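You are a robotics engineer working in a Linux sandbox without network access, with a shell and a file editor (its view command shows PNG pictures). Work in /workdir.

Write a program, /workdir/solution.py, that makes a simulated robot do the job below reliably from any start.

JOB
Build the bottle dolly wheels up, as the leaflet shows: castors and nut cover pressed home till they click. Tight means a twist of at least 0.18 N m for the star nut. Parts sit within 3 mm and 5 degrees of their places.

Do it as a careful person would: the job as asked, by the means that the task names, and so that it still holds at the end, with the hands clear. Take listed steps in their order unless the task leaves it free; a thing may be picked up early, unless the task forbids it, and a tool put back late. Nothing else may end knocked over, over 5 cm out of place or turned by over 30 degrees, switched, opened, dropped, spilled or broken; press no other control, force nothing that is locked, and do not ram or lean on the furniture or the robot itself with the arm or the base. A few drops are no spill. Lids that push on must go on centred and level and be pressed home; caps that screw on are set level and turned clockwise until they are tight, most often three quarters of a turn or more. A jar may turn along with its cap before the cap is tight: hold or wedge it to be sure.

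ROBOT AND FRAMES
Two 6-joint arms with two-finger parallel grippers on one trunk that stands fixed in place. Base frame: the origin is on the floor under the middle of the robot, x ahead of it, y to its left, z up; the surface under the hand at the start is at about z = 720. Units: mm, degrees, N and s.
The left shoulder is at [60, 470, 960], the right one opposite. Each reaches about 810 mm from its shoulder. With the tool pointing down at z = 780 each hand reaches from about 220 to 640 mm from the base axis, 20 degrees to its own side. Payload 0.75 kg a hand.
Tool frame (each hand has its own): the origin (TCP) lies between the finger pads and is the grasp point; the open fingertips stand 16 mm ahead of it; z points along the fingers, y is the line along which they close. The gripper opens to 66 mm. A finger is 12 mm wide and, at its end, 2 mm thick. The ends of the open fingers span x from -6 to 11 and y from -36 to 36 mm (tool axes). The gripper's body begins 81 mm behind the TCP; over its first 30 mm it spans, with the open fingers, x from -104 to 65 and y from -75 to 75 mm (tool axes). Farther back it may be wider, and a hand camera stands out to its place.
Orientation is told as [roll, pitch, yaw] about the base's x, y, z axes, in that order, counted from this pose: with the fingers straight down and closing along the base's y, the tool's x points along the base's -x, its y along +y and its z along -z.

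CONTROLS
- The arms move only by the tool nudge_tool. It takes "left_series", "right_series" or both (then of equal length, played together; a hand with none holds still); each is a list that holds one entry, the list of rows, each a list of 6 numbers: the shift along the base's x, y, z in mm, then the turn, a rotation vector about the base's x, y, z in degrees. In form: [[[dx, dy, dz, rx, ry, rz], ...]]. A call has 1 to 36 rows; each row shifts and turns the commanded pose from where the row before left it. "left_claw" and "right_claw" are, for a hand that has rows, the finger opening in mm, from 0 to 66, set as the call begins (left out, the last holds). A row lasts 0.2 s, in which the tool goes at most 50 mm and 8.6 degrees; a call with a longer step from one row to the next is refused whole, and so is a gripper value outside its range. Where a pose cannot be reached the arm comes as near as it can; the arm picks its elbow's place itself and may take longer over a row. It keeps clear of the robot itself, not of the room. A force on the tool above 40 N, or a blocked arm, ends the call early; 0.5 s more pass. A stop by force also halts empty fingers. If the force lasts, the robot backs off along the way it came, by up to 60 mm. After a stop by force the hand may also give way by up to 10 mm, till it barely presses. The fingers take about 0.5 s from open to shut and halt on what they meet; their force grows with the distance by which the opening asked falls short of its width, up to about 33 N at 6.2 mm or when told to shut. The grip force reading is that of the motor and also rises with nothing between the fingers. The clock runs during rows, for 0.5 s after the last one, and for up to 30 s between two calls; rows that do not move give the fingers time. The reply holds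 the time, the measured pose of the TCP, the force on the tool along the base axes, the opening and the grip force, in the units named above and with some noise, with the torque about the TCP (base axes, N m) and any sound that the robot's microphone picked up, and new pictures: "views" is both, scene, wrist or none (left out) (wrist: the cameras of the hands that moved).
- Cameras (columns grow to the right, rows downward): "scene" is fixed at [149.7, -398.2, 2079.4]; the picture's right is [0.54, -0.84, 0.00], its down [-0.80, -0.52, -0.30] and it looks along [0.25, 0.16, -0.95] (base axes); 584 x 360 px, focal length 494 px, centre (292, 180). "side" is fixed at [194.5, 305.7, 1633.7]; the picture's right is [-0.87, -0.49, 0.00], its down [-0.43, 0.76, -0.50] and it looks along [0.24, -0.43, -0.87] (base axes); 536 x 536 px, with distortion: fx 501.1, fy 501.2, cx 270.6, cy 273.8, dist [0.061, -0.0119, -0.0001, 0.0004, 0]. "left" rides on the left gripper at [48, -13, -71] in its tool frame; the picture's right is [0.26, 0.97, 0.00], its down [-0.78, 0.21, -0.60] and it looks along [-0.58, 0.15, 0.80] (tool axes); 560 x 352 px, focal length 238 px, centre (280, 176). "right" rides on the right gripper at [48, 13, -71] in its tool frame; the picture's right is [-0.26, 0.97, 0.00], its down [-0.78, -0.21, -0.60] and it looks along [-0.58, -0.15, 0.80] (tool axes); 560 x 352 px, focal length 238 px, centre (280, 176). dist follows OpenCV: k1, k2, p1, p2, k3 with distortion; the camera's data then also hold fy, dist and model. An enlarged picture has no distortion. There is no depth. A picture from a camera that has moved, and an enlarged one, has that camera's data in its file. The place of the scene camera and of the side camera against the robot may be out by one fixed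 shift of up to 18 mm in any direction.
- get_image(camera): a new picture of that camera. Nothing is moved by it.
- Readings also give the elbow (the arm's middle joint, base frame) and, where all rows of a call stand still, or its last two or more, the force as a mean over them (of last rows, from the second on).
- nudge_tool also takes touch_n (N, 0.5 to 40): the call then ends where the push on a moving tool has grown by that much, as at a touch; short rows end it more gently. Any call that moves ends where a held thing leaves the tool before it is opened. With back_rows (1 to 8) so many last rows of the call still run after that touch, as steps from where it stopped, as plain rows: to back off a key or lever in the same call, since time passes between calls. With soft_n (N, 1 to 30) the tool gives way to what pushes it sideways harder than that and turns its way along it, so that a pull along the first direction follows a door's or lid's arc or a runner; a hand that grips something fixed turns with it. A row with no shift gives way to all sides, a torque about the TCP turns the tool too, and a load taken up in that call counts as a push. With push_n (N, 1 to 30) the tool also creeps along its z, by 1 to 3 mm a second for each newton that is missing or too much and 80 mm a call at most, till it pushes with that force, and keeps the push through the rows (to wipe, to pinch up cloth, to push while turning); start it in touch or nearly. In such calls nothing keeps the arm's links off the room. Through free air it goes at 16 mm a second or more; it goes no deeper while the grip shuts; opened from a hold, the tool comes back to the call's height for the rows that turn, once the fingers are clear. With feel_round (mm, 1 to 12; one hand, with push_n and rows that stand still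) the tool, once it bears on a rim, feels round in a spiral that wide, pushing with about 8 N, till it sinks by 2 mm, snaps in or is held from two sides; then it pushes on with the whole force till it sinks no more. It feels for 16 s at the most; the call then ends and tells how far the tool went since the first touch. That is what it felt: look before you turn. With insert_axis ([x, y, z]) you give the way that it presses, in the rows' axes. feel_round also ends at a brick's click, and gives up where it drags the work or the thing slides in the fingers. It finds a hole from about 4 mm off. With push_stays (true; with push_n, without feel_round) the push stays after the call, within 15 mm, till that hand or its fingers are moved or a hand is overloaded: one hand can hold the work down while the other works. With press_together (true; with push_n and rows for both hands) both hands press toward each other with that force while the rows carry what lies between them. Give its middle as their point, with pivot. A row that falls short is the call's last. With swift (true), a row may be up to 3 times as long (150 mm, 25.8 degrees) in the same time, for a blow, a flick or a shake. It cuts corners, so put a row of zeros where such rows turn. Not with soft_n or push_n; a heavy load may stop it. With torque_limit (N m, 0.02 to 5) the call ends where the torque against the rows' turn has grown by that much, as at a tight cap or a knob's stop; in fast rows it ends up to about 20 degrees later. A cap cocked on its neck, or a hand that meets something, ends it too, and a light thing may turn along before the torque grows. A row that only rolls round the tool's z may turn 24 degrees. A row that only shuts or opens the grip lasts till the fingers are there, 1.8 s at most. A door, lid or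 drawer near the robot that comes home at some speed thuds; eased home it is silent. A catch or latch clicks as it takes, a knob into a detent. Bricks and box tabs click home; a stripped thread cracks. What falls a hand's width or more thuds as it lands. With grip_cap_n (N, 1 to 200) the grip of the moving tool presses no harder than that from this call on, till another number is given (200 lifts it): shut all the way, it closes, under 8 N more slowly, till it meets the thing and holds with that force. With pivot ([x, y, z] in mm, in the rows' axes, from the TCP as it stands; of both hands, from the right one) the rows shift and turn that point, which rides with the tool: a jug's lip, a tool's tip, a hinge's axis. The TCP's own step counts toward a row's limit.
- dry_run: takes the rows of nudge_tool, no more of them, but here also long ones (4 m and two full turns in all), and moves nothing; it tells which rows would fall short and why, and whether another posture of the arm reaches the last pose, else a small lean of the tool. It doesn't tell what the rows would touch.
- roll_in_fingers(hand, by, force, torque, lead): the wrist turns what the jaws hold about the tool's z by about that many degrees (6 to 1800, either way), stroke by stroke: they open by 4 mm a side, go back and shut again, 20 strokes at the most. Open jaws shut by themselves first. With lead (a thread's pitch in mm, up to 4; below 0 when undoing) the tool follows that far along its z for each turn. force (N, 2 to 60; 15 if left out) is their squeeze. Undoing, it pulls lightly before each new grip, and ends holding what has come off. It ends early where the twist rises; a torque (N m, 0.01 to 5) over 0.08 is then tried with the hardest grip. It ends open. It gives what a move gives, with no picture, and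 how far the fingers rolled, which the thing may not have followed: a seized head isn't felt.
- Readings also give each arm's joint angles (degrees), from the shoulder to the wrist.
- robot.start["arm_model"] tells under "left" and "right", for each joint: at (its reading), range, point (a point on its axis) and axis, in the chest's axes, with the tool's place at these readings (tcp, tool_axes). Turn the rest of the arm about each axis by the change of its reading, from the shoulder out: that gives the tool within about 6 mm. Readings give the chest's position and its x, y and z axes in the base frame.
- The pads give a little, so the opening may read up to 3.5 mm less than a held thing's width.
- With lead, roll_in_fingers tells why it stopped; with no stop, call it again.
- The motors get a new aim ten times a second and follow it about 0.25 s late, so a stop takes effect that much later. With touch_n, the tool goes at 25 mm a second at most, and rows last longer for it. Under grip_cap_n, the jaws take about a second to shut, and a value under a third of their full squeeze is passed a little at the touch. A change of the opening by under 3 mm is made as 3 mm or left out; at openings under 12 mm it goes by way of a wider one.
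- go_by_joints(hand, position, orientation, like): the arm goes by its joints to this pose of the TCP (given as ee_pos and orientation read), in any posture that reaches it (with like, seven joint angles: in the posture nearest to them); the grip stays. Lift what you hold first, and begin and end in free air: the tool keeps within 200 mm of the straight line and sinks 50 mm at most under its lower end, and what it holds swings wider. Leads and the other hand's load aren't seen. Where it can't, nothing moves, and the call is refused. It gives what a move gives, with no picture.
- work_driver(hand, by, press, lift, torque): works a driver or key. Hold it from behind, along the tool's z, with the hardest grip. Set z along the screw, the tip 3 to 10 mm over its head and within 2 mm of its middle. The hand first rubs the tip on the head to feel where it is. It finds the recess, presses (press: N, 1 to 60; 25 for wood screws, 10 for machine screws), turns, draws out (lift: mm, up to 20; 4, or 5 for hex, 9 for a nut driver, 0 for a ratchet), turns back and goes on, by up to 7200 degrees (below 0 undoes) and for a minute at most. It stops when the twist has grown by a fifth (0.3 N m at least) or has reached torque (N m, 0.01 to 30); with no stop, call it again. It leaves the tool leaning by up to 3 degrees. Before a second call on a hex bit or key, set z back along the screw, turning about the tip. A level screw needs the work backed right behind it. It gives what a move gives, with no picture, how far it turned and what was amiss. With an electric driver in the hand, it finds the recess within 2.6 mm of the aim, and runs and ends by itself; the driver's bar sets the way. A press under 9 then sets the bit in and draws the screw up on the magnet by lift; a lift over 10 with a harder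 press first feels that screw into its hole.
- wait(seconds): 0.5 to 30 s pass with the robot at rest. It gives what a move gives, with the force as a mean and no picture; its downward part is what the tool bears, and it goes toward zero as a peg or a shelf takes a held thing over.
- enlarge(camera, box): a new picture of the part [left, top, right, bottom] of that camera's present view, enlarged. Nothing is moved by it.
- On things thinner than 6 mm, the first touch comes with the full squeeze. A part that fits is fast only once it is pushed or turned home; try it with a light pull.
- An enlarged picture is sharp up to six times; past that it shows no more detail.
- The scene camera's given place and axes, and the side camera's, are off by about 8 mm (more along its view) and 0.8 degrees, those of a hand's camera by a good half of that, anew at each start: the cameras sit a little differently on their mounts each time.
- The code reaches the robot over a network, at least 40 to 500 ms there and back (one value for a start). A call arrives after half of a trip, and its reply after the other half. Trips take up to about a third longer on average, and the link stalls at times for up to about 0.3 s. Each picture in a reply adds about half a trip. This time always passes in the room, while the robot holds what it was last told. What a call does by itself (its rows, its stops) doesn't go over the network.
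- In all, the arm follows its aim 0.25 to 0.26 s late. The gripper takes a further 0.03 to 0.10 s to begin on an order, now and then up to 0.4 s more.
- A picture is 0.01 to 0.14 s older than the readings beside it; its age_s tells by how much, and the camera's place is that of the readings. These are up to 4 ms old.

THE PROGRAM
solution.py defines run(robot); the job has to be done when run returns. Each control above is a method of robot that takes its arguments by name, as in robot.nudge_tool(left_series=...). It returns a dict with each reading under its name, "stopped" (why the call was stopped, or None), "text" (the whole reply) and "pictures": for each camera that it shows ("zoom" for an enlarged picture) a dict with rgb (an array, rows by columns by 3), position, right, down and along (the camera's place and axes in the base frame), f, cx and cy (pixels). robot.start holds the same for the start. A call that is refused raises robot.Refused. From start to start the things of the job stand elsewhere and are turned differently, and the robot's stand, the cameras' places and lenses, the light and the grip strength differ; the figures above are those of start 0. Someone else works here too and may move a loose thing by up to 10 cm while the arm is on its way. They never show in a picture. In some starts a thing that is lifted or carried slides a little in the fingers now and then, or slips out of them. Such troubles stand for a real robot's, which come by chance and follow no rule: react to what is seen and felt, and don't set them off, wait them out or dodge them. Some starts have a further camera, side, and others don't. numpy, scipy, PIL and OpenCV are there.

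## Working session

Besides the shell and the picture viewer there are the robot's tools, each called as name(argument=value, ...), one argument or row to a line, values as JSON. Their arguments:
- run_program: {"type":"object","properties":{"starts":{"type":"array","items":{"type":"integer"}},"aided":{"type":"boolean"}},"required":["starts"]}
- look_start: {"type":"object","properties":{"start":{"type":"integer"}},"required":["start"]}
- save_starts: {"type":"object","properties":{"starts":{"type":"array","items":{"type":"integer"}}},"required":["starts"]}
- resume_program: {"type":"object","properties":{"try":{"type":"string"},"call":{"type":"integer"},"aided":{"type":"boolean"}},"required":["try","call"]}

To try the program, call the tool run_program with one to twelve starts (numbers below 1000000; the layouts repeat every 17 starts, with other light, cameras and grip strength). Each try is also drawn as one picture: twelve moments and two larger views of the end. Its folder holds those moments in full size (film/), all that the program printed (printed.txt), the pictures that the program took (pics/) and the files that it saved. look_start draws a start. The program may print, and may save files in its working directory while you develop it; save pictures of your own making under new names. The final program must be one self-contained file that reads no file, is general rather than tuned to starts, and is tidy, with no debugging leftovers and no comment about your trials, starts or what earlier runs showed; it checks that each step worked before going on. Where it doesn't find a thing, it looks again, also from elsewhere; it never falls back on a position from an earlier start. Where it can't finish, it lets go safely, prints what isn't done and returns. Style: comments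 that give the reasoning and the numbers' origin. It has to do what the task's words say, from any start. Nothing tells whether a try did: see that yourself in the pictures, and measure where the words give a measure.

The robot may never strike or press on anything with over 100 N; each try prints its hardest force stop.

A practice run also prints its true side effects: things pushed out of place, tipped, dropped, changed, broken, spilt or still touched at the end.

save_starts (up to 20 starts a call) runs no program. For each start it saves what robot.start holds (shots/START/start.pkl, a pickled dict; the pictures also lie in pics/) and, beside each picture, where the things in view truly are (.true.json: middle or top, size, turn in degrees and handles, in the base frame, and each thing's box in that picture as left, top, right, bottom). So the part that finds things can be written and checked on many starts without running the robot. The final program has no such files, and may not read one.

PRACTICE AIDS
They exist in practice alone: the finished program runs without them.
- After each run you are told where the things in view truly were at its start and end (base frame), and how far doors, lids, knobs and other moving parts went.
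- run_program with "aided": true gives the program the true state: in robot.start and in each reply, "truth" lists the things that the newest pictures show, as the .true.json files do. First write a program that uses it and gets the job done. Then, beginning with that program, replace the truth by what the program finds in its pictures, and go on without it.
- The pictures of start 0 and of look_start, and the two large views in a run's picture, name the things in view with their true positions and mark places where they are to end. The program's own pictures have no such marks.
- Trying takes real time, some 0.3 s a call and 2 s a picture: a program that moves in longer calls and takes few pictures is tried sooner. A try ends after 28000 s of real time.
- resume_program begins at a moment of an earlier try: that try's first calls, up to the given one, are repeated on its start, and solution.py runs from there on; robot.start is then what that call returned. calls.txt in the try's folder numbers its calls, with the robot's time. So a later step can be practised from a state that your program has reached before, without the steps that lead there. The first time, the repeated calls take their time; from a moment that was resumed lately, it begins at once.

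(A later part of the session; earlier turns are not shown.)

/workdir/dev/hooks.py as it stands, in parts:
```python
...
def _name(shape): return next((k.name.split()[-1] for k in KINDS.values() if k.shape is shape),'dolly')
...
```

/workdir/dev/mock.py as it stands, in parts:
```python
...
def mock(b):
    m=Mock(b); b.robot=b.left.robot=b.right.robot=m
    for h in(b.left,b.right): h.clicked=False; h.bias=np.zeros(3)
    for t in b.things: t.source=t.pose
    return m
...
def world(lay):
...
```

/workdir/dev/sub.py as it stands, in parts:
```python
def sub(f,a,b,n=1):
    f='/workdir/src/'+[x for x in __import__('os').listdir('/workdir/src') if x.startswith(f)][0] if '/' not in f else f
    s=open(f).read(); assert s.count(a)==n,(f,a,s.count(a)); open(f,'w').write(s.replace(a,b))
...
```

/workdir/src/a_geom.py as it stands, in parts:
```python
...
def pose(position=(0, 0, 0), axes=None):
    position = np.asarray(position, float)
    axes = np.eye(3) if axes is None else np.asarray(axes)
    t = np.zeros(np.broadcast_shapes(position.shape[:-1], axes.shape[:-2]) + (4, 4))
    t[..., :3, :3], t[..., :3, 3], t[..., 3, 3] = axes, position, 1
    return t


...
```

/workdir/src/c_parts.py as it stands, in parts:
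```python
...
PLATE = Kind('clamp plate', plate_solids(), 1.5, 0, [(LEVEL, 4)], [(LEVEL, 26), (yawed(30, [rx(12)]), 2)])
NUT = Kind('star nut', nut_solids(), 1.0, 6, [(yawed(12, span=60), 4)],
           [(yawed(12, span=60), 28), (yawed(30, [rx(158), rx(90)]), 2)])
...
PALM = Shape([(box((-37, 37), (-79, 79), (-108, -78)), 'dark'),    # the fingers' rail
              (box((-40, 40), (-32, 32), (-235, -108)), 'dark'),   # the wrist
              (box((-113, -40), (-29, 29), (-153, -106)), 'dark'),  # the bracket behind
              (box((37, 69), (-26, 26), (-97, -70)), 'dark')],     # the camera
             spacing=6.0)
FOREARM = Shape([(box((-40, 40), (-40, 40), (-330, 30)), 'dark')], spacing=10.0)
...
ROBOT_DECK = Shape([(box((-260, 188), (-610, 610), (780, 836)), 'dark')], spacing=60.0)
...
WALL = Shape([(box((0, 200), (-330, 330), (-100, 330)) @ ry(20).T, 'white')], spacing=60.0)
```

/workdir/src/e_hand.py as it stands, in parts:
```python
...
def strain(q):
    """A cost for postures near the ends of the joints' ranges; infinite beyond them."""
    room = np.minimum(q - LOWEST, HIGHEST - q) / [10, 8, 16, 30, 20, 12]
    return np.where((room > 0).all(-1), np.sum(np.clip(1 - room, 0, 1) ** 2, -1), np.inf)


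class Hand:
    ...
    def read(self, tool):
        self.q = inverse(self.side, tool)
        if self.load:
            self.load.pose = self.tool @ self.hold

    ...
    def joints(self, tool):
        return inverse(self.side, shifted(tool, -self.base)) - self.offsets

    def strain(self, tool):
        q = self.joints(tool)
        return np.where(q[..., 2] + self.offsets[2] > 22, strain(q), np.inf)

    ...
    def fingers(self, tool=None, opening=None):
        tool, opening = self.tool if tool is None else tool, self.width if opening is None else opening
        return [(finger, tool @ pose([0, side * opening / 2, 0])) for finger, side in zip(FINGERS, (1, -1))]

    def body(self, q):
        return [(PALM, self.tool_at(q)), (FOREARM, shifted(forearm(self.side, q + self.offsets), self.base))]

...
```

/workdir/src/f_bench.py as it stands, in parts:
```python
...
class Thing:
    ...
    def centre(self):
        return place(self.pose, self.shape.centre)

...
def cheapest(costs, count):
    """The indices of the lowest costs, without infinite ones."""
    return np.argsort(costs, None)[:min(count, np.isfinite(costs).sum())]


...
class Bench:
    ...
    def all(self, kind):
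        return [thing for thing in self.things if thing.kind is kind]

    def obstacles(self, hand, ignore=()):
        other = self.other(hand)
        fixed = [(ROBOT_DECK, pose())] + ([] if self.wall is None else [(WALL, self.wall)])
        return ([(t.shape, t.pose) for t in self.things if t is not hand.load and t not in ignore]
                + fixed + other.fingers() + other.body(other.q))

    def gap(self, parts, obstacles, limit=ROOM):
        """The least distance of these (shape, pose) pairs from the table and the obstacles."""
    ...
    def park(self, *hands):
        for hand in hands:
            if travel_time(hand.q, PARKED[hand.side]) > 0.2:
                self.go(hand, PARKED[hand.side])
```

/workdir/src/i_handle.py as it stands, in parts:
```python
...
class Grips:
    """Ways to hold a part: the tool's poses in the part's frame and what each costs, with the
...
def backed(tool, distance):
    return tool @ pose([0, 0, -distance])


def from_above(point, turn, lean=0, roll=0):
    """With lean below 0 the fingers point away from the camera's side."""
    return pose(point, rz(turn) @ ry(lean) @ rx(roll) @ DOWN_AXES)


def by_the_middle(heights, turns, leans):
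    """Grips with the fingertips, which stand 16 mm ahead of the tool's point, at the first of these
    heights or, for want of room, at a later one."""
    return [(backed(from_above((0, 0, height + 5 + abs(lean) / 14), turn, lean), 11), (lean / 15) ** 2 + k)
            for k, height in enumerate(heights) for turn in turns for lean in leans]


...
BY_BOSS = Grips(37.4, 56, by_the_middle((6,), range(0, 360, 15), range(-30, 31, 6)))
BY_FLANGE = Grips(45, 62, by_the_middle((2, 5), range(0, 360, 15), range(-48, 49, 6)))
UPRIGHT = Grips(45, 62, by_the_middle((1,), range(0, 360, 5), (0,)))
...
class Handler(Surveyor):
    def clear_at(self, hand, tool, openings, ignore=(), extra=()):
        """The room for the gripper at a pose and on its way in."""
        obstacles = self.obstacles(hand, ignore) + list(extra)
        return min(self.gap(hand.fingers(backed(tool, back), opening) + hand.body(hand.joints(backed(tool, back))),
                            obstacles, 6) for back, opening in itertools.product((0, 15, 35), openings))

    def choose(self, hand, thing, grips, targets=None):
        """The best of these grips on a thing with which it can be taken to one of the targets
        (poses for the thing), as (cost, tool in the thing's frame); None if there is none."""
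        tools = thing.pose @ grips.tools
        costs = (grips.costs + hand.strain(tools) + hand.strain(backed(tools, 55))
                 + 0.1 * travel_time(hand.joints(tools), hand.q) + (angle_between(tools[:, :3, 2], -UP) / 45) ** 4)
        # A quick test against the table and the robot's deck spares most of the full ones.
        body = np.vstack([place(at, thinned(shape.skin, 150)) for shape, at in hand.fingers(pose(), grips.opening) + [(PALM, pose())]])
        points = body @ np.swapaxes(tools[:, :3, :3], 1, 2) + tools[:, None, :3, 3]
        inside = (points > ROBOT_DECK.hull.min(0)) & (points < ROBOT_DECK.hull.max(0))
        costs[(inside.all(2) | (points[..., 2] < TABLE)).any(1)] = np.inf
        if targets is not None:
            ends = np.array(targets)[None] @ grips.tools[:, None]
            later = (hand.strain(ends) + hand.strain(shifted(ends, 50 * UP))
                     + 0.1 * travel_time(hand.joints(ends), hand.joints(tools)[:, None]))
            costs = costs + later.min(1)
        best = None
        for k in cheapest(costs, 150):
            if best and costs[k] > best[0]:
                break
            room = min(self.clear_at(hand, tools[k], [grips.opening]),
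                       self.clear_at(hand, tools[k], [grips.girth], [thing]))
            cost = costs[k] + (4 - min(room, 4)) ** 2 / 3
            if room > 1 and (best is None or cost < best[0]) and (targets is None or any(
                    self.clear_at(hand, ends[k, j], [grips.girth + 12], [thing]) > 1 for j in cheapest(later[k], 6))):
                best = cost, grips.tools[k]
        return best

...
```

```bash
cd /workdir && cat dev/hooks.py dev/mock.py dev/mockall.sh dev/t20.py dev/build.py dev/lg.sh dev/sub.py
```

```text
# ======================= dev hooks =======================
import pickle,time,os,sys
np.set_printoptions(linewidth=200,suppress=True,precision=2)
_LOG=open('dev.log','w'); _S=dict(n=0,t=0,pic=0,truth=None,keep=[])
def L(*a): print('[%d %.0f]'%(_S['n'],_S['t']),*a,file=_LOG,flush=True)
_print=print
def P(*a): _print(*a); L(*a)
class Spy:
    def __init__(s,robot): s._r=robot; s.start=robot.start; s.Refused=robot.Refused
    def __getattr__(s,name):
        f=getattr(s._r,name)
        def g(**kw):
            r=f(**kw); _S['n']+=1; _S['t']=r.get('t',_S['t']); _S['last']=r
            _S['z']=_S.get('z',0)+(name=='enlarge')
            for l in r.get('text','').split('\n'):
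                if name not in('enlarge','get_image') and not l.startswith(('left','right','t:','chest')) and l.strip(): L('TEXT',l[:200])
            if name not in('enlarge','get_image'):
                side='left' if 'left_series' in kw or kw.get('hand')=='left' else 'right'
                extra={k:v for k,v in kw.items() if not k.endswith('series')}
                rows=np.array(kw.get(side+'_series',[[[0]*6]])[0])
                L('  ',name[:5],side[0],len(rows),rows.sum(0).round(1),extra or '','->',r.get(side+'_ee_pos'),'F',r.get(side+'_wrist_force'),'M',r.get(side+'_moment'),'w',r.get(side+'_grip_width'),r.get('stopped') or '')
            return r
        return g
def draw(pic,shape,T,col=(255,0,0),im=None):
    if im is None: im=pic.rgb.copy()
    i=shape.visible_edges(place(inv(T),pic.pose[:3,3])); Q=place(T,shape.points[i])
    for u,ok in zip(pic.project(Q),pic.shows(Q)):
        if abs(u).max()<5000 and ok: cv2.circle(im,tuple(np.round(u*16).astype(int)),9,col,-1,cv2.LINE_AA,4)
    return im
def shot(pic,shape,s,tag):
    os.makedirs('fits',exist_ok=True); _S['pic']+=1
    im=draw(pic,shape,s.pose); txt='%d %s e%.2f w%.2f c%.2f s%.2f'%(_S['n'],tag,s.edges,s.weakest,s.colour,s.seen)
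    cv2.putText(im,txt,(4,22),0,0.75,(0,0,0),4);cv2.putText(im,txt,(4,22),0,0.75,(255,255,0),2)
    cv2.imwrite('fits/%03d_%s.jpg'%(_S['pic'],tag.replace(' ','_')),im[...,::-1])
    L('fit#%d'%_S['pic'],tag,'e%.2f w%.2f c%.2f s%.2f'%(s.edges,s.weakest,s.colour,s.seen),place(s.pose,shape.centre).round(1),'yaw %.1f tilt %.1f'%(heading(s.pose[:3,0]),angle_between(s.pose[:3,2],UP)),'px/mm %.1f'%pic.scale(place(s.pose,shape.centre)))
KINDS={k.name:k for k in list(globals().values()) if isinstance(k,Kind)}
def _name(shape): return next((k.name.split()[-1] for k in KINDS.values() if k.shape is shape),'dolly')
_ex=Lookout.examine
def _examine(self,picture,shape,*a,**k):
    s=_ex(self,picture,shape,*a,**k); shot(picture,shape,s,_name(shape)); return s
Lookout.examine=_examine
_pi=Picture.__init__
def _pinit(self,data,camera,blockers=()):
    _pi(self,data,camera,blockers); self.call=_S['n']
    with open('cams.pkl','ab') as f: pickle.dump((_S['n'],_S.get('z',0),camera,[(FINGERS.index(s),w) for s,w in blockers if s in FINGERS]),f)
Picture.__init__=_pinit
_ca=Calibration.add
def _cadd(self,*a):
    _ca(self,*a)
    if len(self.reads)>=9: L('cal',self.guess,'sd',np.sqrt(np.diag(self.covariance)),'misfit %.2f'%self.misfit)
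Calibration.add=_cadd
class _Pk(pickle.Pickler):
    def persistent_id(s,o):
        if isinstance(o,Spy): return 'robot'
        if isinstance(o,Kind) and o.name in KINDS: return 'K'+o.name
        if isinstance(o,Shape): return next(('S'+k.name for k in KINDS.values() if k.shape is o),None)
        if isinstance(o,type) and o.__name__ in globals() and globals()[o.__name__] is o and o.__module__==Spy.__module__: return 'C'+o.__name__
def checkpoint(job,tag):
    with open('ck_%d.pkl'%_S['n'],'wb') as f: _Pk(f).dump((job,{k:_S[k] for k in('n','t','pic')}))
    L('CHECKPOINT',tag,_S['n'])
def restore(robot,path):
    class U(pickle.Unpickler):
        def persistent_load(s,i): return robot if i=='robot' else KINDS[i[1:]] if i[0]=='K' else KINDS[i[1:]].shape if i[0]=='S' else globals()[i[1:]]
    job,st=U(open(path,'rb')).load(); _S.update(st)
    if not hasattr(job,'lens'): job.lens=dict(robot.start['pictures']['scene']) if 'scene' in robot.start.get('pictures',{}) else pickle.load(open('/workdir/shots/%s/start.pkl'%path.split('start')[1].split('/')[0],'rb'))['pictures']['scene']
    job.__dict__.setdefault('first_x',job.dolly.pose[0,3])
    for h in(job.left,job.right):
        h.calibrated=True
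        if h.side+'_ee_pos' in robot.start: h.take(robot.start)
    return job
def truth(robot):
    return robot.get_image(camera='scene').get('truth') or []
_tk=Builder.track
def _track(self,hand,seat):
    global fit
    f=fit
    got=[]
    def g(view,shape,*a,**k):
        s=f(view,shape,*a,**k); got.append((view,shape,s)); return s
    fit=g
    try: r=_tk(self,hand,seat)
    finally: fit=f
    for k,(view,shape,s) in enumerate(got):
        if s is r or k==len(got)-1 and shape is not got[0][1]: shot(view,shape,s,'t_'+_name(shape)+('%d'%len(got) if len(got)>2 and s is r else ''))
    if hand.load and hand.load.kind is seat.kind: L('mis',self.misfit(hand.load,seat))
    return r
Builder.track=_track
def tr(robot,*names):
    for t in truth(robot):
        if any(n in t['name'] for n in names): L('TRUE',*[v for k,v in t.items() if k not in('box','size')])
_se=Builder.seated
def _seated(self,thing,seat):
    r=_se(self,thing,seat); L('SEATED',thing.kind.name,r,offset(thing.pose,self.target(seat,thing.pose),thing.shape.centre)); return r
Builder.seated=_seated
_en=Builder.enter
def _enter(self,hand,seat,target,aside):
    l=self.lift; got=[]
    def lf(*a): got.append(self.misfit(hand.load,seat)); l(*a)
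    self.lift=lf
    try: r=_en(self,hand,seat,target,aside)
    finally: del self.lift
    L('ENTER',seat.kind.name,aside,r,got[0] if got else self.misfit(hand.load,seat)); return r
Builder.enter=_enter
_si=Setback.__init__
def _sinit(self,*a): _si(self,*a); L('SETBACK',*a)
Setback.__init__=_sinit
def trace(cls,*names):
    for n in names:
        def w(f,n=n):
            def g(self,*a,**k):
                L('>',n,*[x.side if isinstance(x,Hand) else x.name if isinstance(x,Kind) else x.kind.name for x in a if isinstance(x,(Hand,Thing,Seat,Kind))]); r=f(self,*a,**k)
                if isinstance(r,(bool,np.bool_)): L('<',n,r)
                return r
            return g
        setattr(cls,n,w(getattr(cls,n)))
trace(Job,'grasp','take_aim','slide','let_go','put_down','confirm','find_again','swing_dolly','bring_nearer','hand_over','bear_on','move','search','withdraw')
_st=Hand.line_up
def _settle(self,tool,way,d,point=(0,0,0),*a,**k):
    r=_st(self,tool,way,d,point,*a,**k); L('lined up',offset(tool,self.tool,np.array(point,float)),'step',r); return r
Hand.line_up=_settle
_sh=Hand.shift
def _shift(self,*a,**k):
    t=self.tool; r=_sh(self,*a,**k); L('shifted',offset(self.tool,t,np.zeros(3))); return r
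Hand.shift=_shift
_pe=Job.persist
def _persist(self,f,*a):
    t0=time.time(); c0=time.process_time(); n=_S['n']; _pe(self,f,*a)
    if _S['n']>n:
        name=f.__name__+' '+' '.join(x.side if isinstance(x,Hand) else x.name if isinstance(x,Kind) else str(x)[:3] for x in a)
        L('STEP',name,'%.0fs cpu %.0fs'%(time.time()-t0,time.process_time()-c0)); checkpoint(self,name)
Job.persist=_persist
def step(b,f,*a): b.persist(f,*a)
_run=run
def run(robot): _run(Spy(robot)); L('END cpu %.0f'%time.process_time())
# ideal-world smoke test of the planning: python3 dev/mock.py RUN CK
exec(open('/workdir/dev/off.py').read())
import traceback
class Ref(Exception): pass
class Mock:
    Refused=Ref
    def __init__(s,b): s.b=b; s.n=0; s.rows=0; s.start={}
    def nudge_tool(s,**kw):
        side='left' if 'left_series' in kw else 'right'; h=getattr(s.b,side); rows=np.array(kw[side+'_series'][0])
        assert np.isfinite(rows).all() and len(rows)<=36 and np.linalg.norm(rows[:,:3],axis=1).max()<=50 and np.linalg.norm(rows[:,3:],axis=1).max()<=8.6,rows
        s.n+=1; s.rows+=len(rows); _S['n']+=1
        if not hasattr(h,'cmd'): h.cmd=forward(side,h.aim)
        for r in rows: h.cmd=moved(h.cmd,r,np.zeros(3))
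        a=inverse(side,h.cmd); q=a+sag(a); q=a+sag(q); t=forward(side,q)
        w=kw.get(side+'_claw',h.width)
        if w==0: w=s.girth
        return {side+'_ee_pos':t[:3,3]-h.bias,side+'_orientation':Rotation.from_matrix(t[:3,:3]@DOWN_AXES).as_euler('xyz',degrees=True),side+'_grip_width':w,side+'_wrist_force':[0,0,0],side+'_moment':[0,0,0]}
def mock(b):
    m=Mock(b); b.robot=b.left.robot=b.right.robot=m
    for h in(b.left,b.right): h.clicked=False; h.bias=np.zeros(3)
    for t in b.things: t.source=t.pose
    return m
PLAY[:]=1e-3
_fo=Hand.follow
def fo(self,*a,**k):
    _fo(self,*a,**k); self.cmd=forward(self.side,self.aim)
Hand.follow=fo
_co=Handler.close_on
def co(self,hand,thing,grips,grip): self.robot.girth=grips.girth; return _co(self,hand,thing,grips,grip)
Handler.close_on=co
Lookout.locate=lambda *a,**k:True
Lookout.locate_neighbours=lambda *a:None
Handler.measure_hold=lambda *a:True
Builder.track=lambda *a:Sighting(pose(),1,1,1,1)
Surveyor.calibrate=lambda *a:None
Job.take_stock=lambda *a:None
def bo(self,hand,seat,grip):
    hand.press([self.target(seat,hand.tool@inv(grip))@grip],0); hand.clicked=True
Job.bear_on=bo
def tw(self,hand,seat,span,push):
    self.tw=getattr(self,'tw',0)+1
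    hand.press([turned(hand.tool,-a*UP,self.target(seat)[:3,3]) for a in np.linspace(0,span,30)],0); return self.tw>3
Job.twist=tw
def _persist1(self,step,*a):
    for k in range(3):
        try: return step(*a)
        except Setback:
            if k==2: raise
_pe=_persist1
checkpoint=lambda *a:None
EV=[]
def L(*a):
    if a[0] in('SETBACK','STEP') or a[0]=='>' and a[1] in('swing_dolly','bring_nearer','hand_over','move'): EV.append(' '.join(map(str,a)).replace('STEP add ','').replace('> ',''))
def world(lay):
    seed,lay=divmod(lay,100)
    d=rundir(('040' if lay in(1,12,13,14,15,16) else '039')+'_start%d'%(34+lay))
    n=max(int(f.split('_')[-1][:-4]) for f in glob.glob(d+'/ck_*.pkl'))
    b=loadck(os.path.basename(d),n); b.left.calibrated=b.right.calibrated=True; b.first_x=b.dolly.source[0,3]
    for t in b.all(NUT): t.pose=pose([*t.centre[:2]-[4*(t.tilt>90),0],724])
    if seed:
        g=np.random.default_rng(seed*100+lay); W=turned(pose([*g.uniform(-10,10,2),0]),[0,0,g.uniform(-1.5,1.5)],[400,0,0]); b.wall=W@b.wall
        for t in b.things:
            t.pose=W@t.pose
            if t.kind is CASTOR and t.tilt>30: t.pose=moved(t.pose,np.r_[g.uniform(-2,2,2),0,0,0,g.uniform(-4,4)],t.shape.centre)
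            if t.kind is HUB: t.pose=t.pose@pose(axes=rz(g.uniform(0,72)))
    return b,mock(b)
def play(b): [b.persist(b.add,kind,k+1) for kind,count in PARTS.items() for k in range(count)]
def short(ev):
    out=[]
    for e in ev:
        e=re.sub(r' \d+s cpu \d+s','',e).replace('SETBACK the ','!').replace(' hand finds no grip on the',' nogrip').replace('castor ','c').replace('arm ','a').replace('clamp plate 1','P').replace('star nut 1','N').replace('nut cover 1','C').replace('hand_over right','HO').replace('swing_dolly','sw').replace('bring_nearer left','BN')
        if not(e.startswith('!') and e in out[-3:]): out.append(e)
    return ' '.join(out)[:400]
if __name__=='__main__' and not globals().get('LIB'):
    for lay in map(int,sys.argv[1:]):
        b,m=world(lay); EV.clear(); t0=time.time(); err=''
        try: play(b)
        except Exception as e: err='FAIL '+repr(e)+' '+'>'.join(f.name for f in traceback.extract_tb(e.__traceback__) if f.name not in('g','_persist','persist','add','play','<module>','_enter'))
        print(lay,m.n,'calls %.0fs:'%(time.time()-t0),short(EV),err,flush=True)
#!/bin/bash
cd /workdir; echo ${@:-0 1 2 3 4 5 6 7 8 9 10 11 12 13 14 15 16} | tr ' ' '\n' | OMP_NUM_THREADS=1 OPENBLAS_NUM_THREADS=1 xargs -P2 -n1 python3 dev/mock.py 2>&1 | sort -n
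LIB=1; exec(open('/workdir/dev/mock.py').read())
def why(b,hand,q,opening):
    tool=hand.tool_at(q); parts=dict(zip(('f1','f2','palm','fore'),hand.fingers(tool,opening)+hand.body(q)))
    if hand.load: parts['load']=(hand.load.shape,tool@hand.hold)
    names={id(ROBOT_DECK):'deck',id(WALL):'wall',id(PALM):'opalm',id(FOREARM):'ofore'}
    r=[(b.gap([p],[o]) ,n,names.get(id(o[0])) or _name(o[0])) for n,p in parts.items() for o in b.obstacles(hand)]
    r+=[(b.gap([p],[])-.01,n,'floor') for n,p in parts.items()]
    g,n,o=min(r); return '%.0f %s-%s'%(g,n,o)
_go=Bench.go
def go(self,hand,goal,rest=0,opening=None):
    try: return _go(self,hand,goal,rest,opening)
    except Setback:
        print('from',hand.q,hand.tool[:3,3],why(self,hand,hand.q,opening),'to',goal,hand.tool_at(goal)[:3,3],why(self,hand,goal,opening))
        for stops in self.detours(hand,goal):
            S=[hand.q,*stops,goal]; path=np.vstack([np.linspace(a,b,6)[1:] for a,b in zip(S,S[1:])])
            print('  ',len(stops),' | '.join(w for w in (why(self,hand,q,opening) for q in path) if not w.startswith('20')))
        raise SystemExit
Bench.go=go
if sys.argv[1].isdigit(): b,m=world(int(sys.argv[1]))
else:
    b=loadck(sys.argv[1][1:],int(sys.argv[2])); m=mock(b)
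    b.seats=[Seat(ARM,b.hub,pose(axes=rz(72*k))@pose([ARM_RADIUS,0,0]),21.4,17.2,point=(-46.2,0,5.2)) for k in range(5)]+[Seat(PLATE,b.hub,pose(DECK*UP),24,19.8),Seat(NUT,b.hub,pose((DECK+15)*UP),9,10,slack=1.7)]
play(b)
import sys,glob
src=''.join(open(f).read() for f in sorted(glob.glob('/workdir/src/*.py')))
for f in sys.argv[1:]: src+=open(f if '/' in f else f'/workdir/dev/{f}.py').read()
open('/workdir/solution.py','w').write(src); compile(src,'solution.py','exec'); print(src.count('\n'),'lines')
#!/bin/bash
# lg.sh RUNPREFIX FROM TO [exclude-regex]
d=$(ls -d /workdir/runs/$1* | tail -1)
awk -F'[][ ]' -v a=${2:-0} -v b=${3:-99999} '$2>=a && $2<=b' $d/dev.log | sed 's/  */ /g; s/ px\/mm.*//; s/^\[\([0-9]*\) [0-9]*\]/\1/; s/nudge \(. [0-9]*\) \[[^]]*\]/\1/' | grep -Ev "${4:-shifted|t_hub|^[0-9]* . 7 }" | cut -c1-${W:-130}
def sub(f,a,b,n=1):
    f='/workdir/src/'+[x for x in __import__('os').listdir('/workdir/src') if x.startswith(f)][0] if '/' not in f else f
    s=open(f).read(); assert s.count(a)==n,(f,a,s.count(a)); open(f,'w').write(s.replace(a,b))
def between(f,a,b,new):
    f='/workdir/src/'+[x for x in __import__('os').listdir('/workdir/src') if x.startswith(f)][0] if '/' not in f else f
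    s=open(f).read(); i=s.index(a); j=s.index(b,i) if b else len(s); open(f,'w').write(s[:i]+new+s[j:])
```

```bash
cd /workdir && cat > dev/t22.py <<'EOF'
LIB=1; exec(open('/workdir/dev/mock.py').read())
b,m=world(int(sys.argv[1]))
def why(b,hand,tool,opening,ignore=()):
    q=hand.joints(tool); parts=dict(zip(('f1','f2','palm','fore'),hand.fingers(tool,opening)+hand.body(q)))
    names={id(ROBOT_DECK):'deck',id(WALL):'wall',id(PALM):'opalm',id(FOREARM):'ofore'}
    fl=b.floor; b.floor=0
    r=[(b.gap([p],[o]) ,n,names.get(id(o[0])) or _name(o[0])) for n,p in parts.items() for o in b.obstacles(hand,ignore)]
    b.floor=fl
    r+=[(b.gap([p],[])-.01,n,'floor') for n,p in parts.items()]
    g,n,o=min(r); return '%.0f %s-%s'%(g,n,o)
for t in b.things: print(t.kind.name,t.centre.round(),round(t.tilt))
hand=b.right; nut=b.all(NUT)[0]
b.park(b.left)
G=Grips(45,62,[(backed(from_above((0,0,h+5+max(abs(l),abs(r))/14),t,l,r),11),(l/15)**2+(r/10)**2+k) for k,h in enumerate((2,5)) for t in range(0,360,15) for l in range(-60,61,6) for r in (0,-10,10,-20,20)])
P=[(h,t,l,r) for k,h in enumerate((2,5)) for t in range(0,360,15) for l in range(-60,61,6) for r in (0,-10,10,-20,20)]
tools=nut.pose@G.tools
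c=G.costs+hand.strain(tools)+hand.strain(backed(tools,55))
print(np.isfinite(c).sum())
n=0
for k in cheapest(c,1500):
    room=min(b.clear_at(hand,tools[k],[62]),b.clear_at(hand,tools[k],[45],[nut]))
    if room>-3: 
        n+=1
        print(P[k],'%.1f'%c[k],'room %.1f'%room,hand.joints(tools[k]).round(),why(b,hand,tools[k],62),why(b,hand,backed(tools[k],35),62))
        if n>25: break
EOF
OMP_NUM_THREADS=1 python3 dev/t22.py 12; python3 - <<'EOF'
import json,glob
for f in glob.glob('/workdir/shots/12/pics/*scene*.true.json'):
    for t in json.load(open(f)): print({k:v for k,v in t.items() if k!='box'})
EOF
```

```text
castor tray [ 309. -389.  732.] 0
arm tray [337. 207. 725.] 0
clamp plate [ 238. -342.  731.] 0
star nut [ 196. -452.  734.] 0
nut cover [ 275. -426.  729.] 0
castor [ 455. -310.  744.] 64
castor [ 352. -329.  762.] 0
castor [ 480. -439.  746.] 93
castor [ 422. -421.  762.] 0
castor [ 353. -452.  762.] 0
hub [ 369. -100.  745.] 0
arm [282. 221. 735.] 3
arm [227. 236. 735.] 3
arm [335. 205. 735.] 3
arm [389. 189. 735.] 3
arm [443. 174. 735.] 3
1300
(2, 165, -24, 10) 4.5 room -2.3 [   8.   22.  147.   -3.   38. -157.] -2 f1-deck 10 f1-deck
(2, 180, -24, 10) 4.6 room -1.7 [  14.   22.  147.  -10.   37. -160.] -2 f2-tray 13 f2-deck
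(2, 195, -24, -10) 5.0 room -2.2 [  2.  22. 147.   4.  37. 164.] -2 f2-deck 10 f2-deck
(2, 165, -30, 10) 5.4 room -1.8 [   7.   26.  143.   -2.   44. -161.] -2 f2-tray 14 f1-deck
(5, 165, -24, 10) 5.5 room -2.3 [   8.   22.  147.   -3.   38. -157.] -2 f1-deck 10 f1-deck
(5, 180, -24, 10) 5.6 room 0.7 [  14.   21.  147.  -10.   38. -160.] 1 f2-tray 13 f2-deck
(2, 180, -30, 10) 5.7 room -1.8 [  13.   26.  143.   -8.   44. -163.] -2 f2-tray 16 f2-deck
(2, 15, 36, 0) 5.9 room -1.3 [ 11.  28. 140.  -6.  49.   1.] -1 palm-castor 10 palm-castor
(2, 180, -24, -10) 5.9 room -1.5 [ -4.  22. 148.  11.  36. 166.] -2 f1-tray 13 f1-deck
(2, 345, 36, 0) 5.9 room -1.7 [ -3.  28. 141.   6.  48.   5.] -2 palm-castor 10 palm-castor
(5, 195, -24, -10) 6.0 room -2.2 [  2.  21. 147.   4.  38. 164.] -2 f2-deck 10 f2-deck
(5, 165, -30, 10) 6.4 room 1.2 [   7.   25.  143.   -2.   45. -161.] 1 f2-tray 14 f1-deck
(2, 195, -30, -10) 6.4 room -1.7 [  3.  26. 143.   2.  44. 167.] -2 f1-tray 14 f2-deck
(5, 180, -30, 10) 6.7 room 1.2 [  13.   25.  143.   -8.   44. -163.] 1 f2-tray 16 f2-deck
(5, 15, 36, 0) 6.9 room -0.7 [ 11.  28. 140.  -6.  50.   1.] -1 palm-castor 13 palm-castor
(5, 345, 36, 0) 6.9 room -1.7 [ -3.  27. 141.   6.  49.   5.] -2 palm-castor 12 palm-castor
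(2, 150, -36, 10) 6.9 room -2.9 [  -2.   29.  140.    6.   49. -162.] -3 f1-deck 9 f1-deck
(5, 180, -24, -10) 7.0 room 0.2 [ -4.  21. 148.  11.  37. 166.] 0 f1-tray 13 f1-deck
(2, 165, -24, 20) 7.0 room -2.9 [  16.   25.  144.  -11.   43. -144.] -3 f2-floor 14 f1-deck
(2, 165, -36, 10) 7.1 room -1.1 [   5.   29.  139.   -1.   50. -164.] -1 f2-tray 9 palm-castor
(2, 180, -24, 20) 7.2 room -2.9 [  23.   25.  145.  -18.   41. -146.] -3 f2-floor 10 f2-deck
(5, 195, -30, -10) 7.4 room 0.7 [  3.  25. 143.   2.  44. 167.] 1 f1-tray 14 f2-deck
(2, 180, -36, 10) 7.6 room -1.1 [  12.   29.  139.   -7.   50. -166.] -1 f2-tray 13 palm-castor
(2, 210, -36, -10) 7.8 room -2.8 [ 11.  29. 139.  -5.  50. 168.] -3 f2-deck 10 f2-deck
(2, 15, 42, 0) 7.8 room -1.3 [ 12.  32. 135.  -6.  55.   1.] -1 palm-castor 7 palm-castor
(2, 345, 42, 0) 7.9 room -0.8 [ -4.  32. 136.   6.  54.   5.] -1 palm-castor 5 palm-castorTraceback (most recent call last):
  File "<stdin>", line 3, in <module>
AttributeError: 'str' object has no attribute 'items'
```

```bash
cd /workdir && ls shots/12 shots/12/pics; python3 - <<'EOF'
import json,glob
for f in glob.glob('/workdir/shots/12/pics/*scene*.true.json'):
    d=json.load(open(f))
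    d=d if isinstance(d,list) else d[list(d)[0]] if len(d)==1 else d
    for t in (d if isinstance(d,list) else d.get('things',[])): print({k:v for k,v in t.items() if k!='box'})
    if not isinstance(d,list): print(d.keys())
EOF
ls runs/040_start46 runs/040_start46/pics | head -80
```

```text
shots/12:
pics
start.pkl

shots/12/pics:
000_left.json
000_left.png
000_left.true.json
000_right.json
000_right.png
000_right.true.json
000_scene.json
000_scene.png
000_scene.true.json
000_side.json
000_side.png
000_side.true.json
{'name': 'dolly hub', 'centre': [290.0, -71.0, 745.0], 'size': [124.0, 124.0, 51.0], 'yaw': -131.0, 'tilt': 0, 'foot_top_z': [720.0, 771.0]}
{'name': 'dolly arm', 'centre': [229.0, 232.0, 736.0], 'size': [128.0, 30.0, 27.0], 'yaw': -106.0, 'tilt': 3, 'foot_top_z': [719.0, 752.0]}
{'name': 'dolly arm', 'centre': [282.0, 217.0, 736.0], 'size': [128.0, 30.0, 27.0], 'yaw': -106.0, 'tilt': 3, 'foot_top_z': [719.0, 752.0]}
{'name': 'dolly arm', 'centre': [336.0, 201.0, 736.0], 'size': [128.0, 30.0, 27.0], 'yaw': -106.0, 'tilt': 3, 'foot_top_z': [719.0, 752.0]}
{'name': 'dolly arm', 'centre': [390.0, 185.0, 736.0], 'size': [128.0, 30.0, 27.0], 'yaw': -106.0, 'tilt': 3, 'foot_top_z': [719.0, 752.0]}
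{'name': 'dolly arm', 'centre': [444.0, 170.0, 736.0], 'size': [128.0, 30.0, 27.0], 'yaw': -106.0, 'tilt': 3, 'foot_top_z': [719.0, 752.0]}
{'name': 'clamp plate', 'centre': [234.0, -345.0, 731.0], 'size': [104.0, 104.0, 15.0], 'yaw': -3.0, 'tilt': 0, 'foot_top_z': [724.0, 739.0]}
{'name': 'star nut', 'centre': [195.0, -455.0, 734.0], 'size': [46.0, 46.0, 21.0], 'yaw': -90.0, 'tilt': 0, 'foot_top_z': [724.0, 745.0]}
{'name': 'nut cover', 'centre': [271.0, -430.0, 729.0], 'size': [28.0, 28.0, 11.0], 'yaw': -60.0, 'tilt': 0, 'foot_top_z': [724.0, 735.0]}
{'name': 'castor', 'centre': [343.0, -333.0, 755.0], 'size': [31.0, 28.0, 59.0], 'yaw': 0.0, 'tilt': 0, 'foot_top_z': [726.0, 785.0]}
{'name': 'castor', 'centre': [477.0, -456.0, 737.0], 'size': [31.0, 28.0, 59.0], 'yaw': 157.0, 'tilt': 95, 'foot_top_z': [717.0, 756.0]}
{'name': 'castor', 'centre': [343.0, -457.0, 755.0], 'size': [31.0, 28.0, 59.0], 'yaw': 0.0, 'tilt': 0, 'foot_top_z': [726.0, 785.0]}
{'name': 'castor', 'centre': [451.0, -307.0, 745.0], 'size': [31.0, 28.0, 59.0], 'yaw': -50.0, 'tilt': 64, 'foot_top_z': [714.0, 776.0]}
{'name': 'castor', 'centre': [413.0, -426.0, 755.0], 'size': [31.0, 28.0, 59.0], 'yaw': 0.0, 'tilt': 0, 'foot_top_z': [726.0, 785.0]}
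{'name': 'fifth castor wheel', 'centre': [420.0, -426.0, 778.0], 'moves': 'turns', 'axis': [0.0, -1.0, 0.0], 'pivot': [420.0, -426.0, 778.0], 'now': -0.0, 'shut_open': [0.0, 360.0]}
{'name': 'third castor wheel', 'centre': [350.0, -457.0, 778.0], 'moves': 'turns', 'axis': [0.0, -1.0, 0.0], 'pivot': [350.0, -457.0, 778.0], 'now': -0.0, 'shut_open': [0.0, 360.0]}
dict_keys(['time_s', 'things'])
runs/040_start46:
calls.txt
cams.pkl
ck_105.pkl
ck_30.pkl
ck_52.pkl
ck_73.pkl
ck_99.pkl
dev.log
film
film.png
fits
pics
printed.txt
solution.py

runs/040_start46/pics:
000_left.json
000_left.png
000_right.json
000_right.png
000_scene.json
000_scene.png
000_side.json
000_side.png
004_scene.json
004_scene.png
005_zoom.json
005_zoom.png
006_zoom.json
006_zoom.png
007_zoom.json
007_zoom.png
010_zoom.json
010_zoom.png
011_zoom.json
011_zoom.png
014_zoom.json
014_zoom.png
018_zoom.json
018_zoom.png
021_zoom.json
021_zoom.png
023_zoom.json
023_zoom.png
026_zoom.json
026_zoom.png
028_zoom.json
028_zoom.png
031_zoom.json
031_zoom.png
033_zoom.json
033_zoom.png
036_zoom.json
036_zoom.png
037_zoom.json
037_zoom.png
038_zoom.json
038_zoom.png
039_zoom.json
039_zoom.png
040_zoom.json
040_zoom.png
041_zoom.json
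041_zoom.png
042_zoom.json
042_zoom.png
043_zoom.json
043_zoom.png
044_zoom.json
044_zoom.png
045_zoom.json
045_zoom.png
046_zoom.json
046_zoom.png
049_zoom.json
049_zoom.png
050_zoom.json
050_zoom.png
052_zoom.json
```

look_start(
  start=12,
)

```text
t: 0.0
left_ee_pos: [287.5, -15.0, 933.2]
left_orientation: [1.3, 0.6, -0.3]
left_wrist_force: [-0.5, 0.6, 0.3]
left_moment: [0.03, 0.01, 0.01]
left_grip_width: 65.9
left_gripper_force: 0.1
left_joint angles: [64.9, 40.8, 0.0, 52.2, 0.0, 88.5, 64.5]
left_elbow: [161.8, 252.1, 1148.1]
right_ee_pos: [386.7, -441.6, 1033.1]
right_orientation: [-0.2, 1.0, 0.0]
right_wrist_force: [-0.5, 0.2, 0.4]
right_moment: [0.0, 0.03, 0.03]
right_grip_width: 65.9
right_gripper_force: 0.2
right_joint angles: [5.0, -4.9, 0.0, 100.9, -0.1, 85.1, 5.0]
right_elbow: [92.9, -467.1, 1264.0]
chest position: [0.1, 0.1, 960.1]
chest axes: [[1.0, -0.0002, 0.0], [0.0002, 1.0, 0.0], [0.0, 0.0, 1.0]]
pictures: runs/041_start12/pics/000_scene.png, runs/041_start12/pics/000_right.png, runs/041_start12/pics/000_left.png, runs/041_start12/pics/000_side.png
```

View /workdir/runs/041_start12/pics/000_side.png

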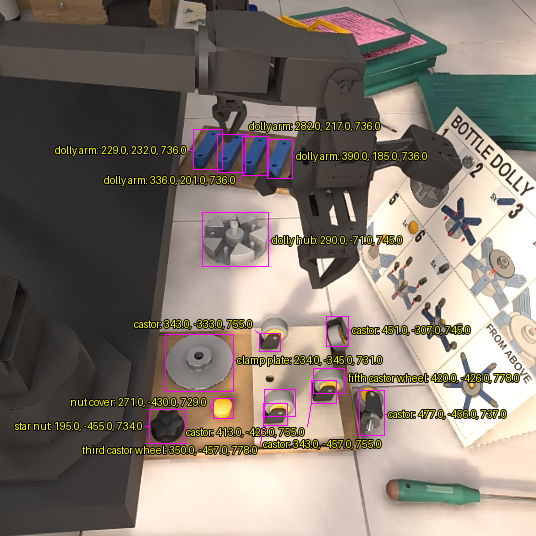

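```bash
cd /workdir && grep -n "fit#" runs/040_start46/dev.log | grep -E "nut|plate|cover" | cut -c1-140; ls runs/040_start46/fits | head -50
```

```text
38:[36 62] fit#15 plate e0.76 w0.72 c0.95 s0.79 [ 238.  -341.6  731.4] yaw 1.0 tilt 0.0 px/mm 2.0
41:[38 62] fit#16 nut e0.39 w0.36 c0.68 s0.67 [ 448.7 -313.3  734.5] yaw 12.9 tilt 0.0 px/mm 2.1
44:[41 68] fit#17 nut e0.84 w0.79 c0.98 s0.83 [ 199.8 -451.9  719.8] yaw 158.9 tilt 178.2 px/mm 2.3
48:[44 70] fit#18 cover e0.85 w0.76 c0.97 s0.77 [ 275.4 -426.   729. ] yaw -0.2 tilt 0.0 px/mm 2.0
001_hub.jpg
002_hub.jpg
003_hub.jpg
004_hub.jpg
005_hub.jpg
006_hub.jpg
007_hub.jpg
008_hub.jpg
009_hub.jpg
010_hub.jpg
011_hub.jpg
012_hub.jpg
013_tray.jpg
014_tray.jpg
015_plate.jpg
016_nut.jpg
017_nut.jpg
018_cover.jpg
019_castor.jpg
020_castor.jpg
021_castor.jpg
022_castor.jpg
023_castor.jpg
024_castor.jpg
025_castor.jpg
026_hub.jpg
027_hub.jpg
028_hub.jpg
029_hub.jpg
030_hub.jpg
031_hub.jpg
032_hub.jpg
033_hub.jpg
034_hub.jpg
035_hub.jpg
036_hub.jpg
037_hub.jpg
038_hub.jpg
039_hub.jpg
040_hub.jpg
041_arm.jpg
042_arm.jpg
043_arm.jpg
044_arm.jpg
045_arm.jpg
```

```bash
cd /workdir && sed -i 's/^G=Grips(45,62.*/OP=int(sys.argv[2]); HS=(2,5,8); RS=(0,)\nG=Grips(45,OP,[(backed(from_above((0,0,h+5+max(abs(l),abs(r))\/14),t,l,r),11),(l\/15)**2+(r\/10)**2+k) for k,h in enumerate(HS) for t in range(0,360,10) for l in range(-60,61,6) for r in RS])/; s/^P=.*/P=[(h,t,l,r) for k,h in enumerate(HS) for t in range(0,360,10) for l in range(-60,61,6) for r in RS]/; s/\[62\]/[OP]/; s/,62)/,OP)/g; s/room>-3/room>0/; s/n>25/n>8/' dev/t22.py && for o in 62 56; do OMP_NUM_THREADS=1 python3 dev/t22.py 12 $o | tail -n +17; done
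```

```text
344
(2, 20, 42, 0) 7.9 room 0.3 [ 14.  32. 136.  -8.  55.   0.] 0 f1-deck 14 f1-deck
(2, 340, 42, 0) 7.9 room 0.5 [ -6.  32. 137.   8.  54.   5.] 0 f2-deck 14 palm-castor
344
(2, 20, 42, 0) 7.9 room 1.3 [ 14.  32. 136.  -8.  55.   0.] 1 palm-tray 15 palm-castor
(2, 340, 42, 0) 7.9 room 1.1 [ -6.  32. 137.   8.  54.   5.] 1 f2-deck 14 palm-castor
(5, 20, 42, 0) 8.9 room 0.5 [ 14.  32. 136.  -8.  56.   0.] 1 f1-deck 14 f1-deck
(5, 340, 42, 0) 8.9 room 0.3 [ -6.  31. 137.   8.  54.   5.] 0 f2-deck 14 palm-castor
(8, 20, 42, 0) 9.9 room 0.5 [ 14.  31. 136.  -8.  56.   0.] 1 f1-deck 13 f1-deck
```

```bash
cd /workdir && cat > dev/t23.py <<'EOF'
exec(open('/workdir/dev/t22.py').read().split("for t in b.things")[0])
hand=b.right; nut=b.all(NUT)[0]; nut.pose[:2,3]=[195,-455]
b.things.remove(b.all(PLATE)[0])
b.park(b.left)
OP=int(sys.argv[2])
P=[(h,t,l,r) for h in (2,5,8) for t in range(0,360,5) for l in range(-51,52,3) for r in (0,-8,8)]
G=Grips(45,OP,[(backed(from_above((0,0,h+5+abs(l)/14),t,l,r),11),(l/15)**2+(r/10)**2+h/3) for h,t,l,r in P])
tools=nut.pose@G.tools
c=G.costs+hand.strain(tools)+hand.strain(backed(tools,55))
print(np.isfinite(c).sum())
res=[]
for k in cheapest(c,2500):
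    if b.gap(hand.fingers(tools[k],OP)+hand.body(hand.joints(tools[k])),b.obstacles(hand),6)<1: continue
    room=min(b.clear_at(hand,tools[k],[OP]),b.clear_at(hand,tools[k],[45],[nut]))
    if room>1: res.append((c[k]+(4-min(room,4))**2/3,room,k))
print(len(res))
for cc,room,k in sorted(res)[:14]: print(P[k],'%.1f'%c[k],'room %.1f'%room,hand.joints(tools[k]).round(),why(b,hand,tools[k],OP),why(b,hand,backed(tools[k],35),OP))
EOF
for o in 62 56; do OMP_NUM_THREADS=1 python3 dev/t23.py 12 $o & done; wait
```

```text
3585
59
(8, 175, -24, 8) 7.1 room 2.9 [  10.   20.  148.   -6.   38. -162.] 3 f1-deck 14 f1-deck
(8, 175, -27, 8) 7.6 room 4.3 [   9.   22.  146.   -5.   41. -164.] 4 f1-deck 16 f1-deck
(8, 180, -27, 8) 7.9 room 3.5 [  11.   22.  146.   -8.   41. -165.] 4 f2-deck 14 f2-deck
(5, 175, -24, 8) 6.1 room 1.6 [  10.   21.  148.   -6.   37. -162.] 2 f2-tray 14 f1-deck
(5, 170, -27, 8) 6.5 room 1.8 [   7.   23.  145.   -3.   41. -163.] 2 f1-deck 13 f1-deck
(5, 175, -27, 8) 6.6 room 1.9 [   9.   23.  146.   -5.   41. -164.] 2 f2-tray 16 f1-deck
(8, 170, -30, 8) 8.1 room 4.0 [   6.   24.  144.   -3.   45. -164.] 4 f1-deck 15 f1-deck
(5, 180, -24, 8) 6.3 room 1.6 [  12.   21.  148.   -8.   37. -163.] 2 f2-tray 12 f2-deck
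(5, 170, -30, 8) 7.1 room 2.2 [   6.   24.  143.   -3.   44. -164.] 2 f2-tray 15 f1-deck
(5, 180, -27, 8) 6.8 room 1.9 [  11.   23.  146.   -8.   41. -165.] 2 f2-tray 14 f2-deck
(8, 175, -30, 8) 8.3 room 5.2 [   9.   24.  144.   -5.   45. -165.] 5 f2-tray 18 f1-deck
(5, 175, -30, 8) 7.3 room 2.2 [   9.   24.  143.   -5.   44. -165.] 2 f2-tray 18 f2-nut
(8, 180, -30, 8) 8.6 room 5.2 [  11.   24.  144.   -7.   44. -166.] 5 f2-tray 16 f2-deck
(5, 165, -33, 8) 7.8 room 2.5 [   4.   26.  141.   -0.   47. -165.] 2 f2-tray 14 f1-deck
3585
74
(5, 175, -24, 8) 6.1 room 2.0 [  10.   21.  148.   -6.   37. -162.] 2 f2-tray 14 f1-deck
(8, 175, -24, 8) 7.1 room 3.0 [  10.   20.  148.   -6.   38. -162.] 3 f1-deck 14 f1-deck
(5, 170, -27, 8) 6.5 room 2.1 [   7.   23.  145.   -3.   41. -163.] 2 f1-deck 13 f1-deck
(5, 180, -24, 8) 6.3 room 2.0 [  12.   21.  148.   -8.   37. -163.] 2 f2-tray 13 f2-deck
(5, 175, -27, 8) 6.6 room 2.3 [   9.   23.  146.   -5.   41. -164.] 2 f2-tray 16 f1-deck
(8, 175, -27, 8) 7.6 room 4.6 [   9.   22.  146.   -5.   41. -164.] 5 f1-deck 16 f1-deck
(5, 180, -27, 8) 6.8 room 2.3 [  11.   23.  146.   -8.   41. -165.] 2 f2-tray 14 f2-deck
(5, 170, -30, 8) 7.1 room 2.5 [   6.   24.  143.   -3.   44. -164.] 3 f2-tray 15 f1-deck
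(8, 180, -27, 8) 7.9 room 3.7 [  11.   22.  146.   -8.   41. -165.] 4 f2-deck 14 f2-deck
(5, 175, -30, 8) 7.3 room 2.5 [   9.   24.  143.   -5.   44. -165.] 3 f2-tray 18 f1-deck
(8, 170, -30, 8) 8.1 room 4.4 [   6.   24.  144.   -3.   45. -164.] 4 f1-deck 15 f1-deck
(5, 180, -30, 8) 7.6 room 2.5 [  11.   24.  144.   -7.   44. -166.] 3 f2-tray 16 f2-deck
(5, 165, -33, 8) 7.8 room 2.8 [   4.   26.  141.   -0.   47. -165.] 3 f2-tray 15 f1-deck
(8, 175, -30, 8) 8.3 room 4.7 [   9.   24.  144.   -5.   45. -165.] 5 f2-nut 18 f1-deck
```

```bash
cd /workdir && python3 - <<'EOF'
exec(open('/workdir/dev/sub.py').read())
sub('i_','''def by_the_middle(heights, turns, leans):
    """Grips with the fingertips, which stand 16 mm ahead of the tool's point, at the first of these
    heights or, for want of room, at a later one."""
    return [(backed(from_above((0, 0, height + 5 + abs(lean) / 14), turn, lean), 11), (lean / 15) ** 2 + k)
            for k, height in enumerate(heights) for turn in turns for lean in leans]
''','''def by_the_middle(heights, turns, leans, rolls=(0,)):
    """Grips with the fingertips, which stand 16 mm ahead of the tool's point, at the first of these
    heights or, for want of room, at a later one."""
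    return [(backed(from_above((0, 0, height + 5 + abs(lean) / 14), turn, lean, roll), 11),
             (lean / 15) ** 2 + (roll / 6) ** 2 + 1.5 * k)
            for k, height in enumerate(heights) for turn in turns for lean in leans for roll in rolls]
''')
sub('i_','BY_FLANGE = Grips(45, 62, by_the_middle((2, 5), range(0, 360, 15), range(-48, 49, 6)))','BY_FLANGE = Grips(45, 60, by_the_middle((2, 5, 7.5), range(0, 360, 12), range(-48, 49, 6), (0, -8, 8)))')
sub('i_','''        for k in cheapest(costs, 150):
            if best and costs[k] > best[0]:
                break
            room = min(self.clear_at(hand, tools[k], [grips.opening]),
                       self.clear_at(hand, tools[k], [grips.girth], [thing]))
''','''        obstacles, best = self.obstacles(hand), None
        for k in cheapest(costs, 400):
            if best and costs[k] > best[0]:
                break
            if self.gap(hand.fingers(tools[k], grips.opening) + [(PALM, tools[k])], obstacles, 2) <= 1:
                continue
            room = min(self.clear_at(hand, tools[k], [grips.opening]),
                       self.clear_at(hand, tools[k], [grips.girth], [thing]))
''')
sub('i_','''            costs = costs + later.min(1)
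        best = None
''','''            costs = costs + later.min(1)
''')
EOF
time dev/mockall.sh 12 112 212 312
```

```text
12 292 calls 20s: a1 a2 a3 a4 !left nogrip arm BN move left a5 P N C c1 c2 c3 sw HO c4 move right sw !right nogrip castor move right move right FAIL NoGrip('the right hand finds no grip on the castor') _persist1>fit_castor>grasp
112 193 calls 13s: a1 a2 sw a3 a4 !left nogrip arm BN move left a5 P N C c1 !right nogrip castor FAIL NoGrip('the right hand finds no grip on the castor') _persist1>fit_castor>snap_in>fetch>grasp
212 193 calls 13s: a1 a2 sw a3 a4 !left nogrip arm BN move left a5 P N C c1 !right nogrip castor FAIL NoGrip('the right hand finds no grip on the castor') _persist1>fit_castor>snap_in>fetch>grasp
312 183 calls 12s: a1 a2 a3 a4 !left nogrip arm BN move left a5 P N C c1 !right nogrip castor FAIL NoGrip('the right hand finds no grip on the castor') _persist1>fit_castor>snap_in>fetch>grasp
real	0m33.680s
user	0m59.597s
sys	0m0.925s
```

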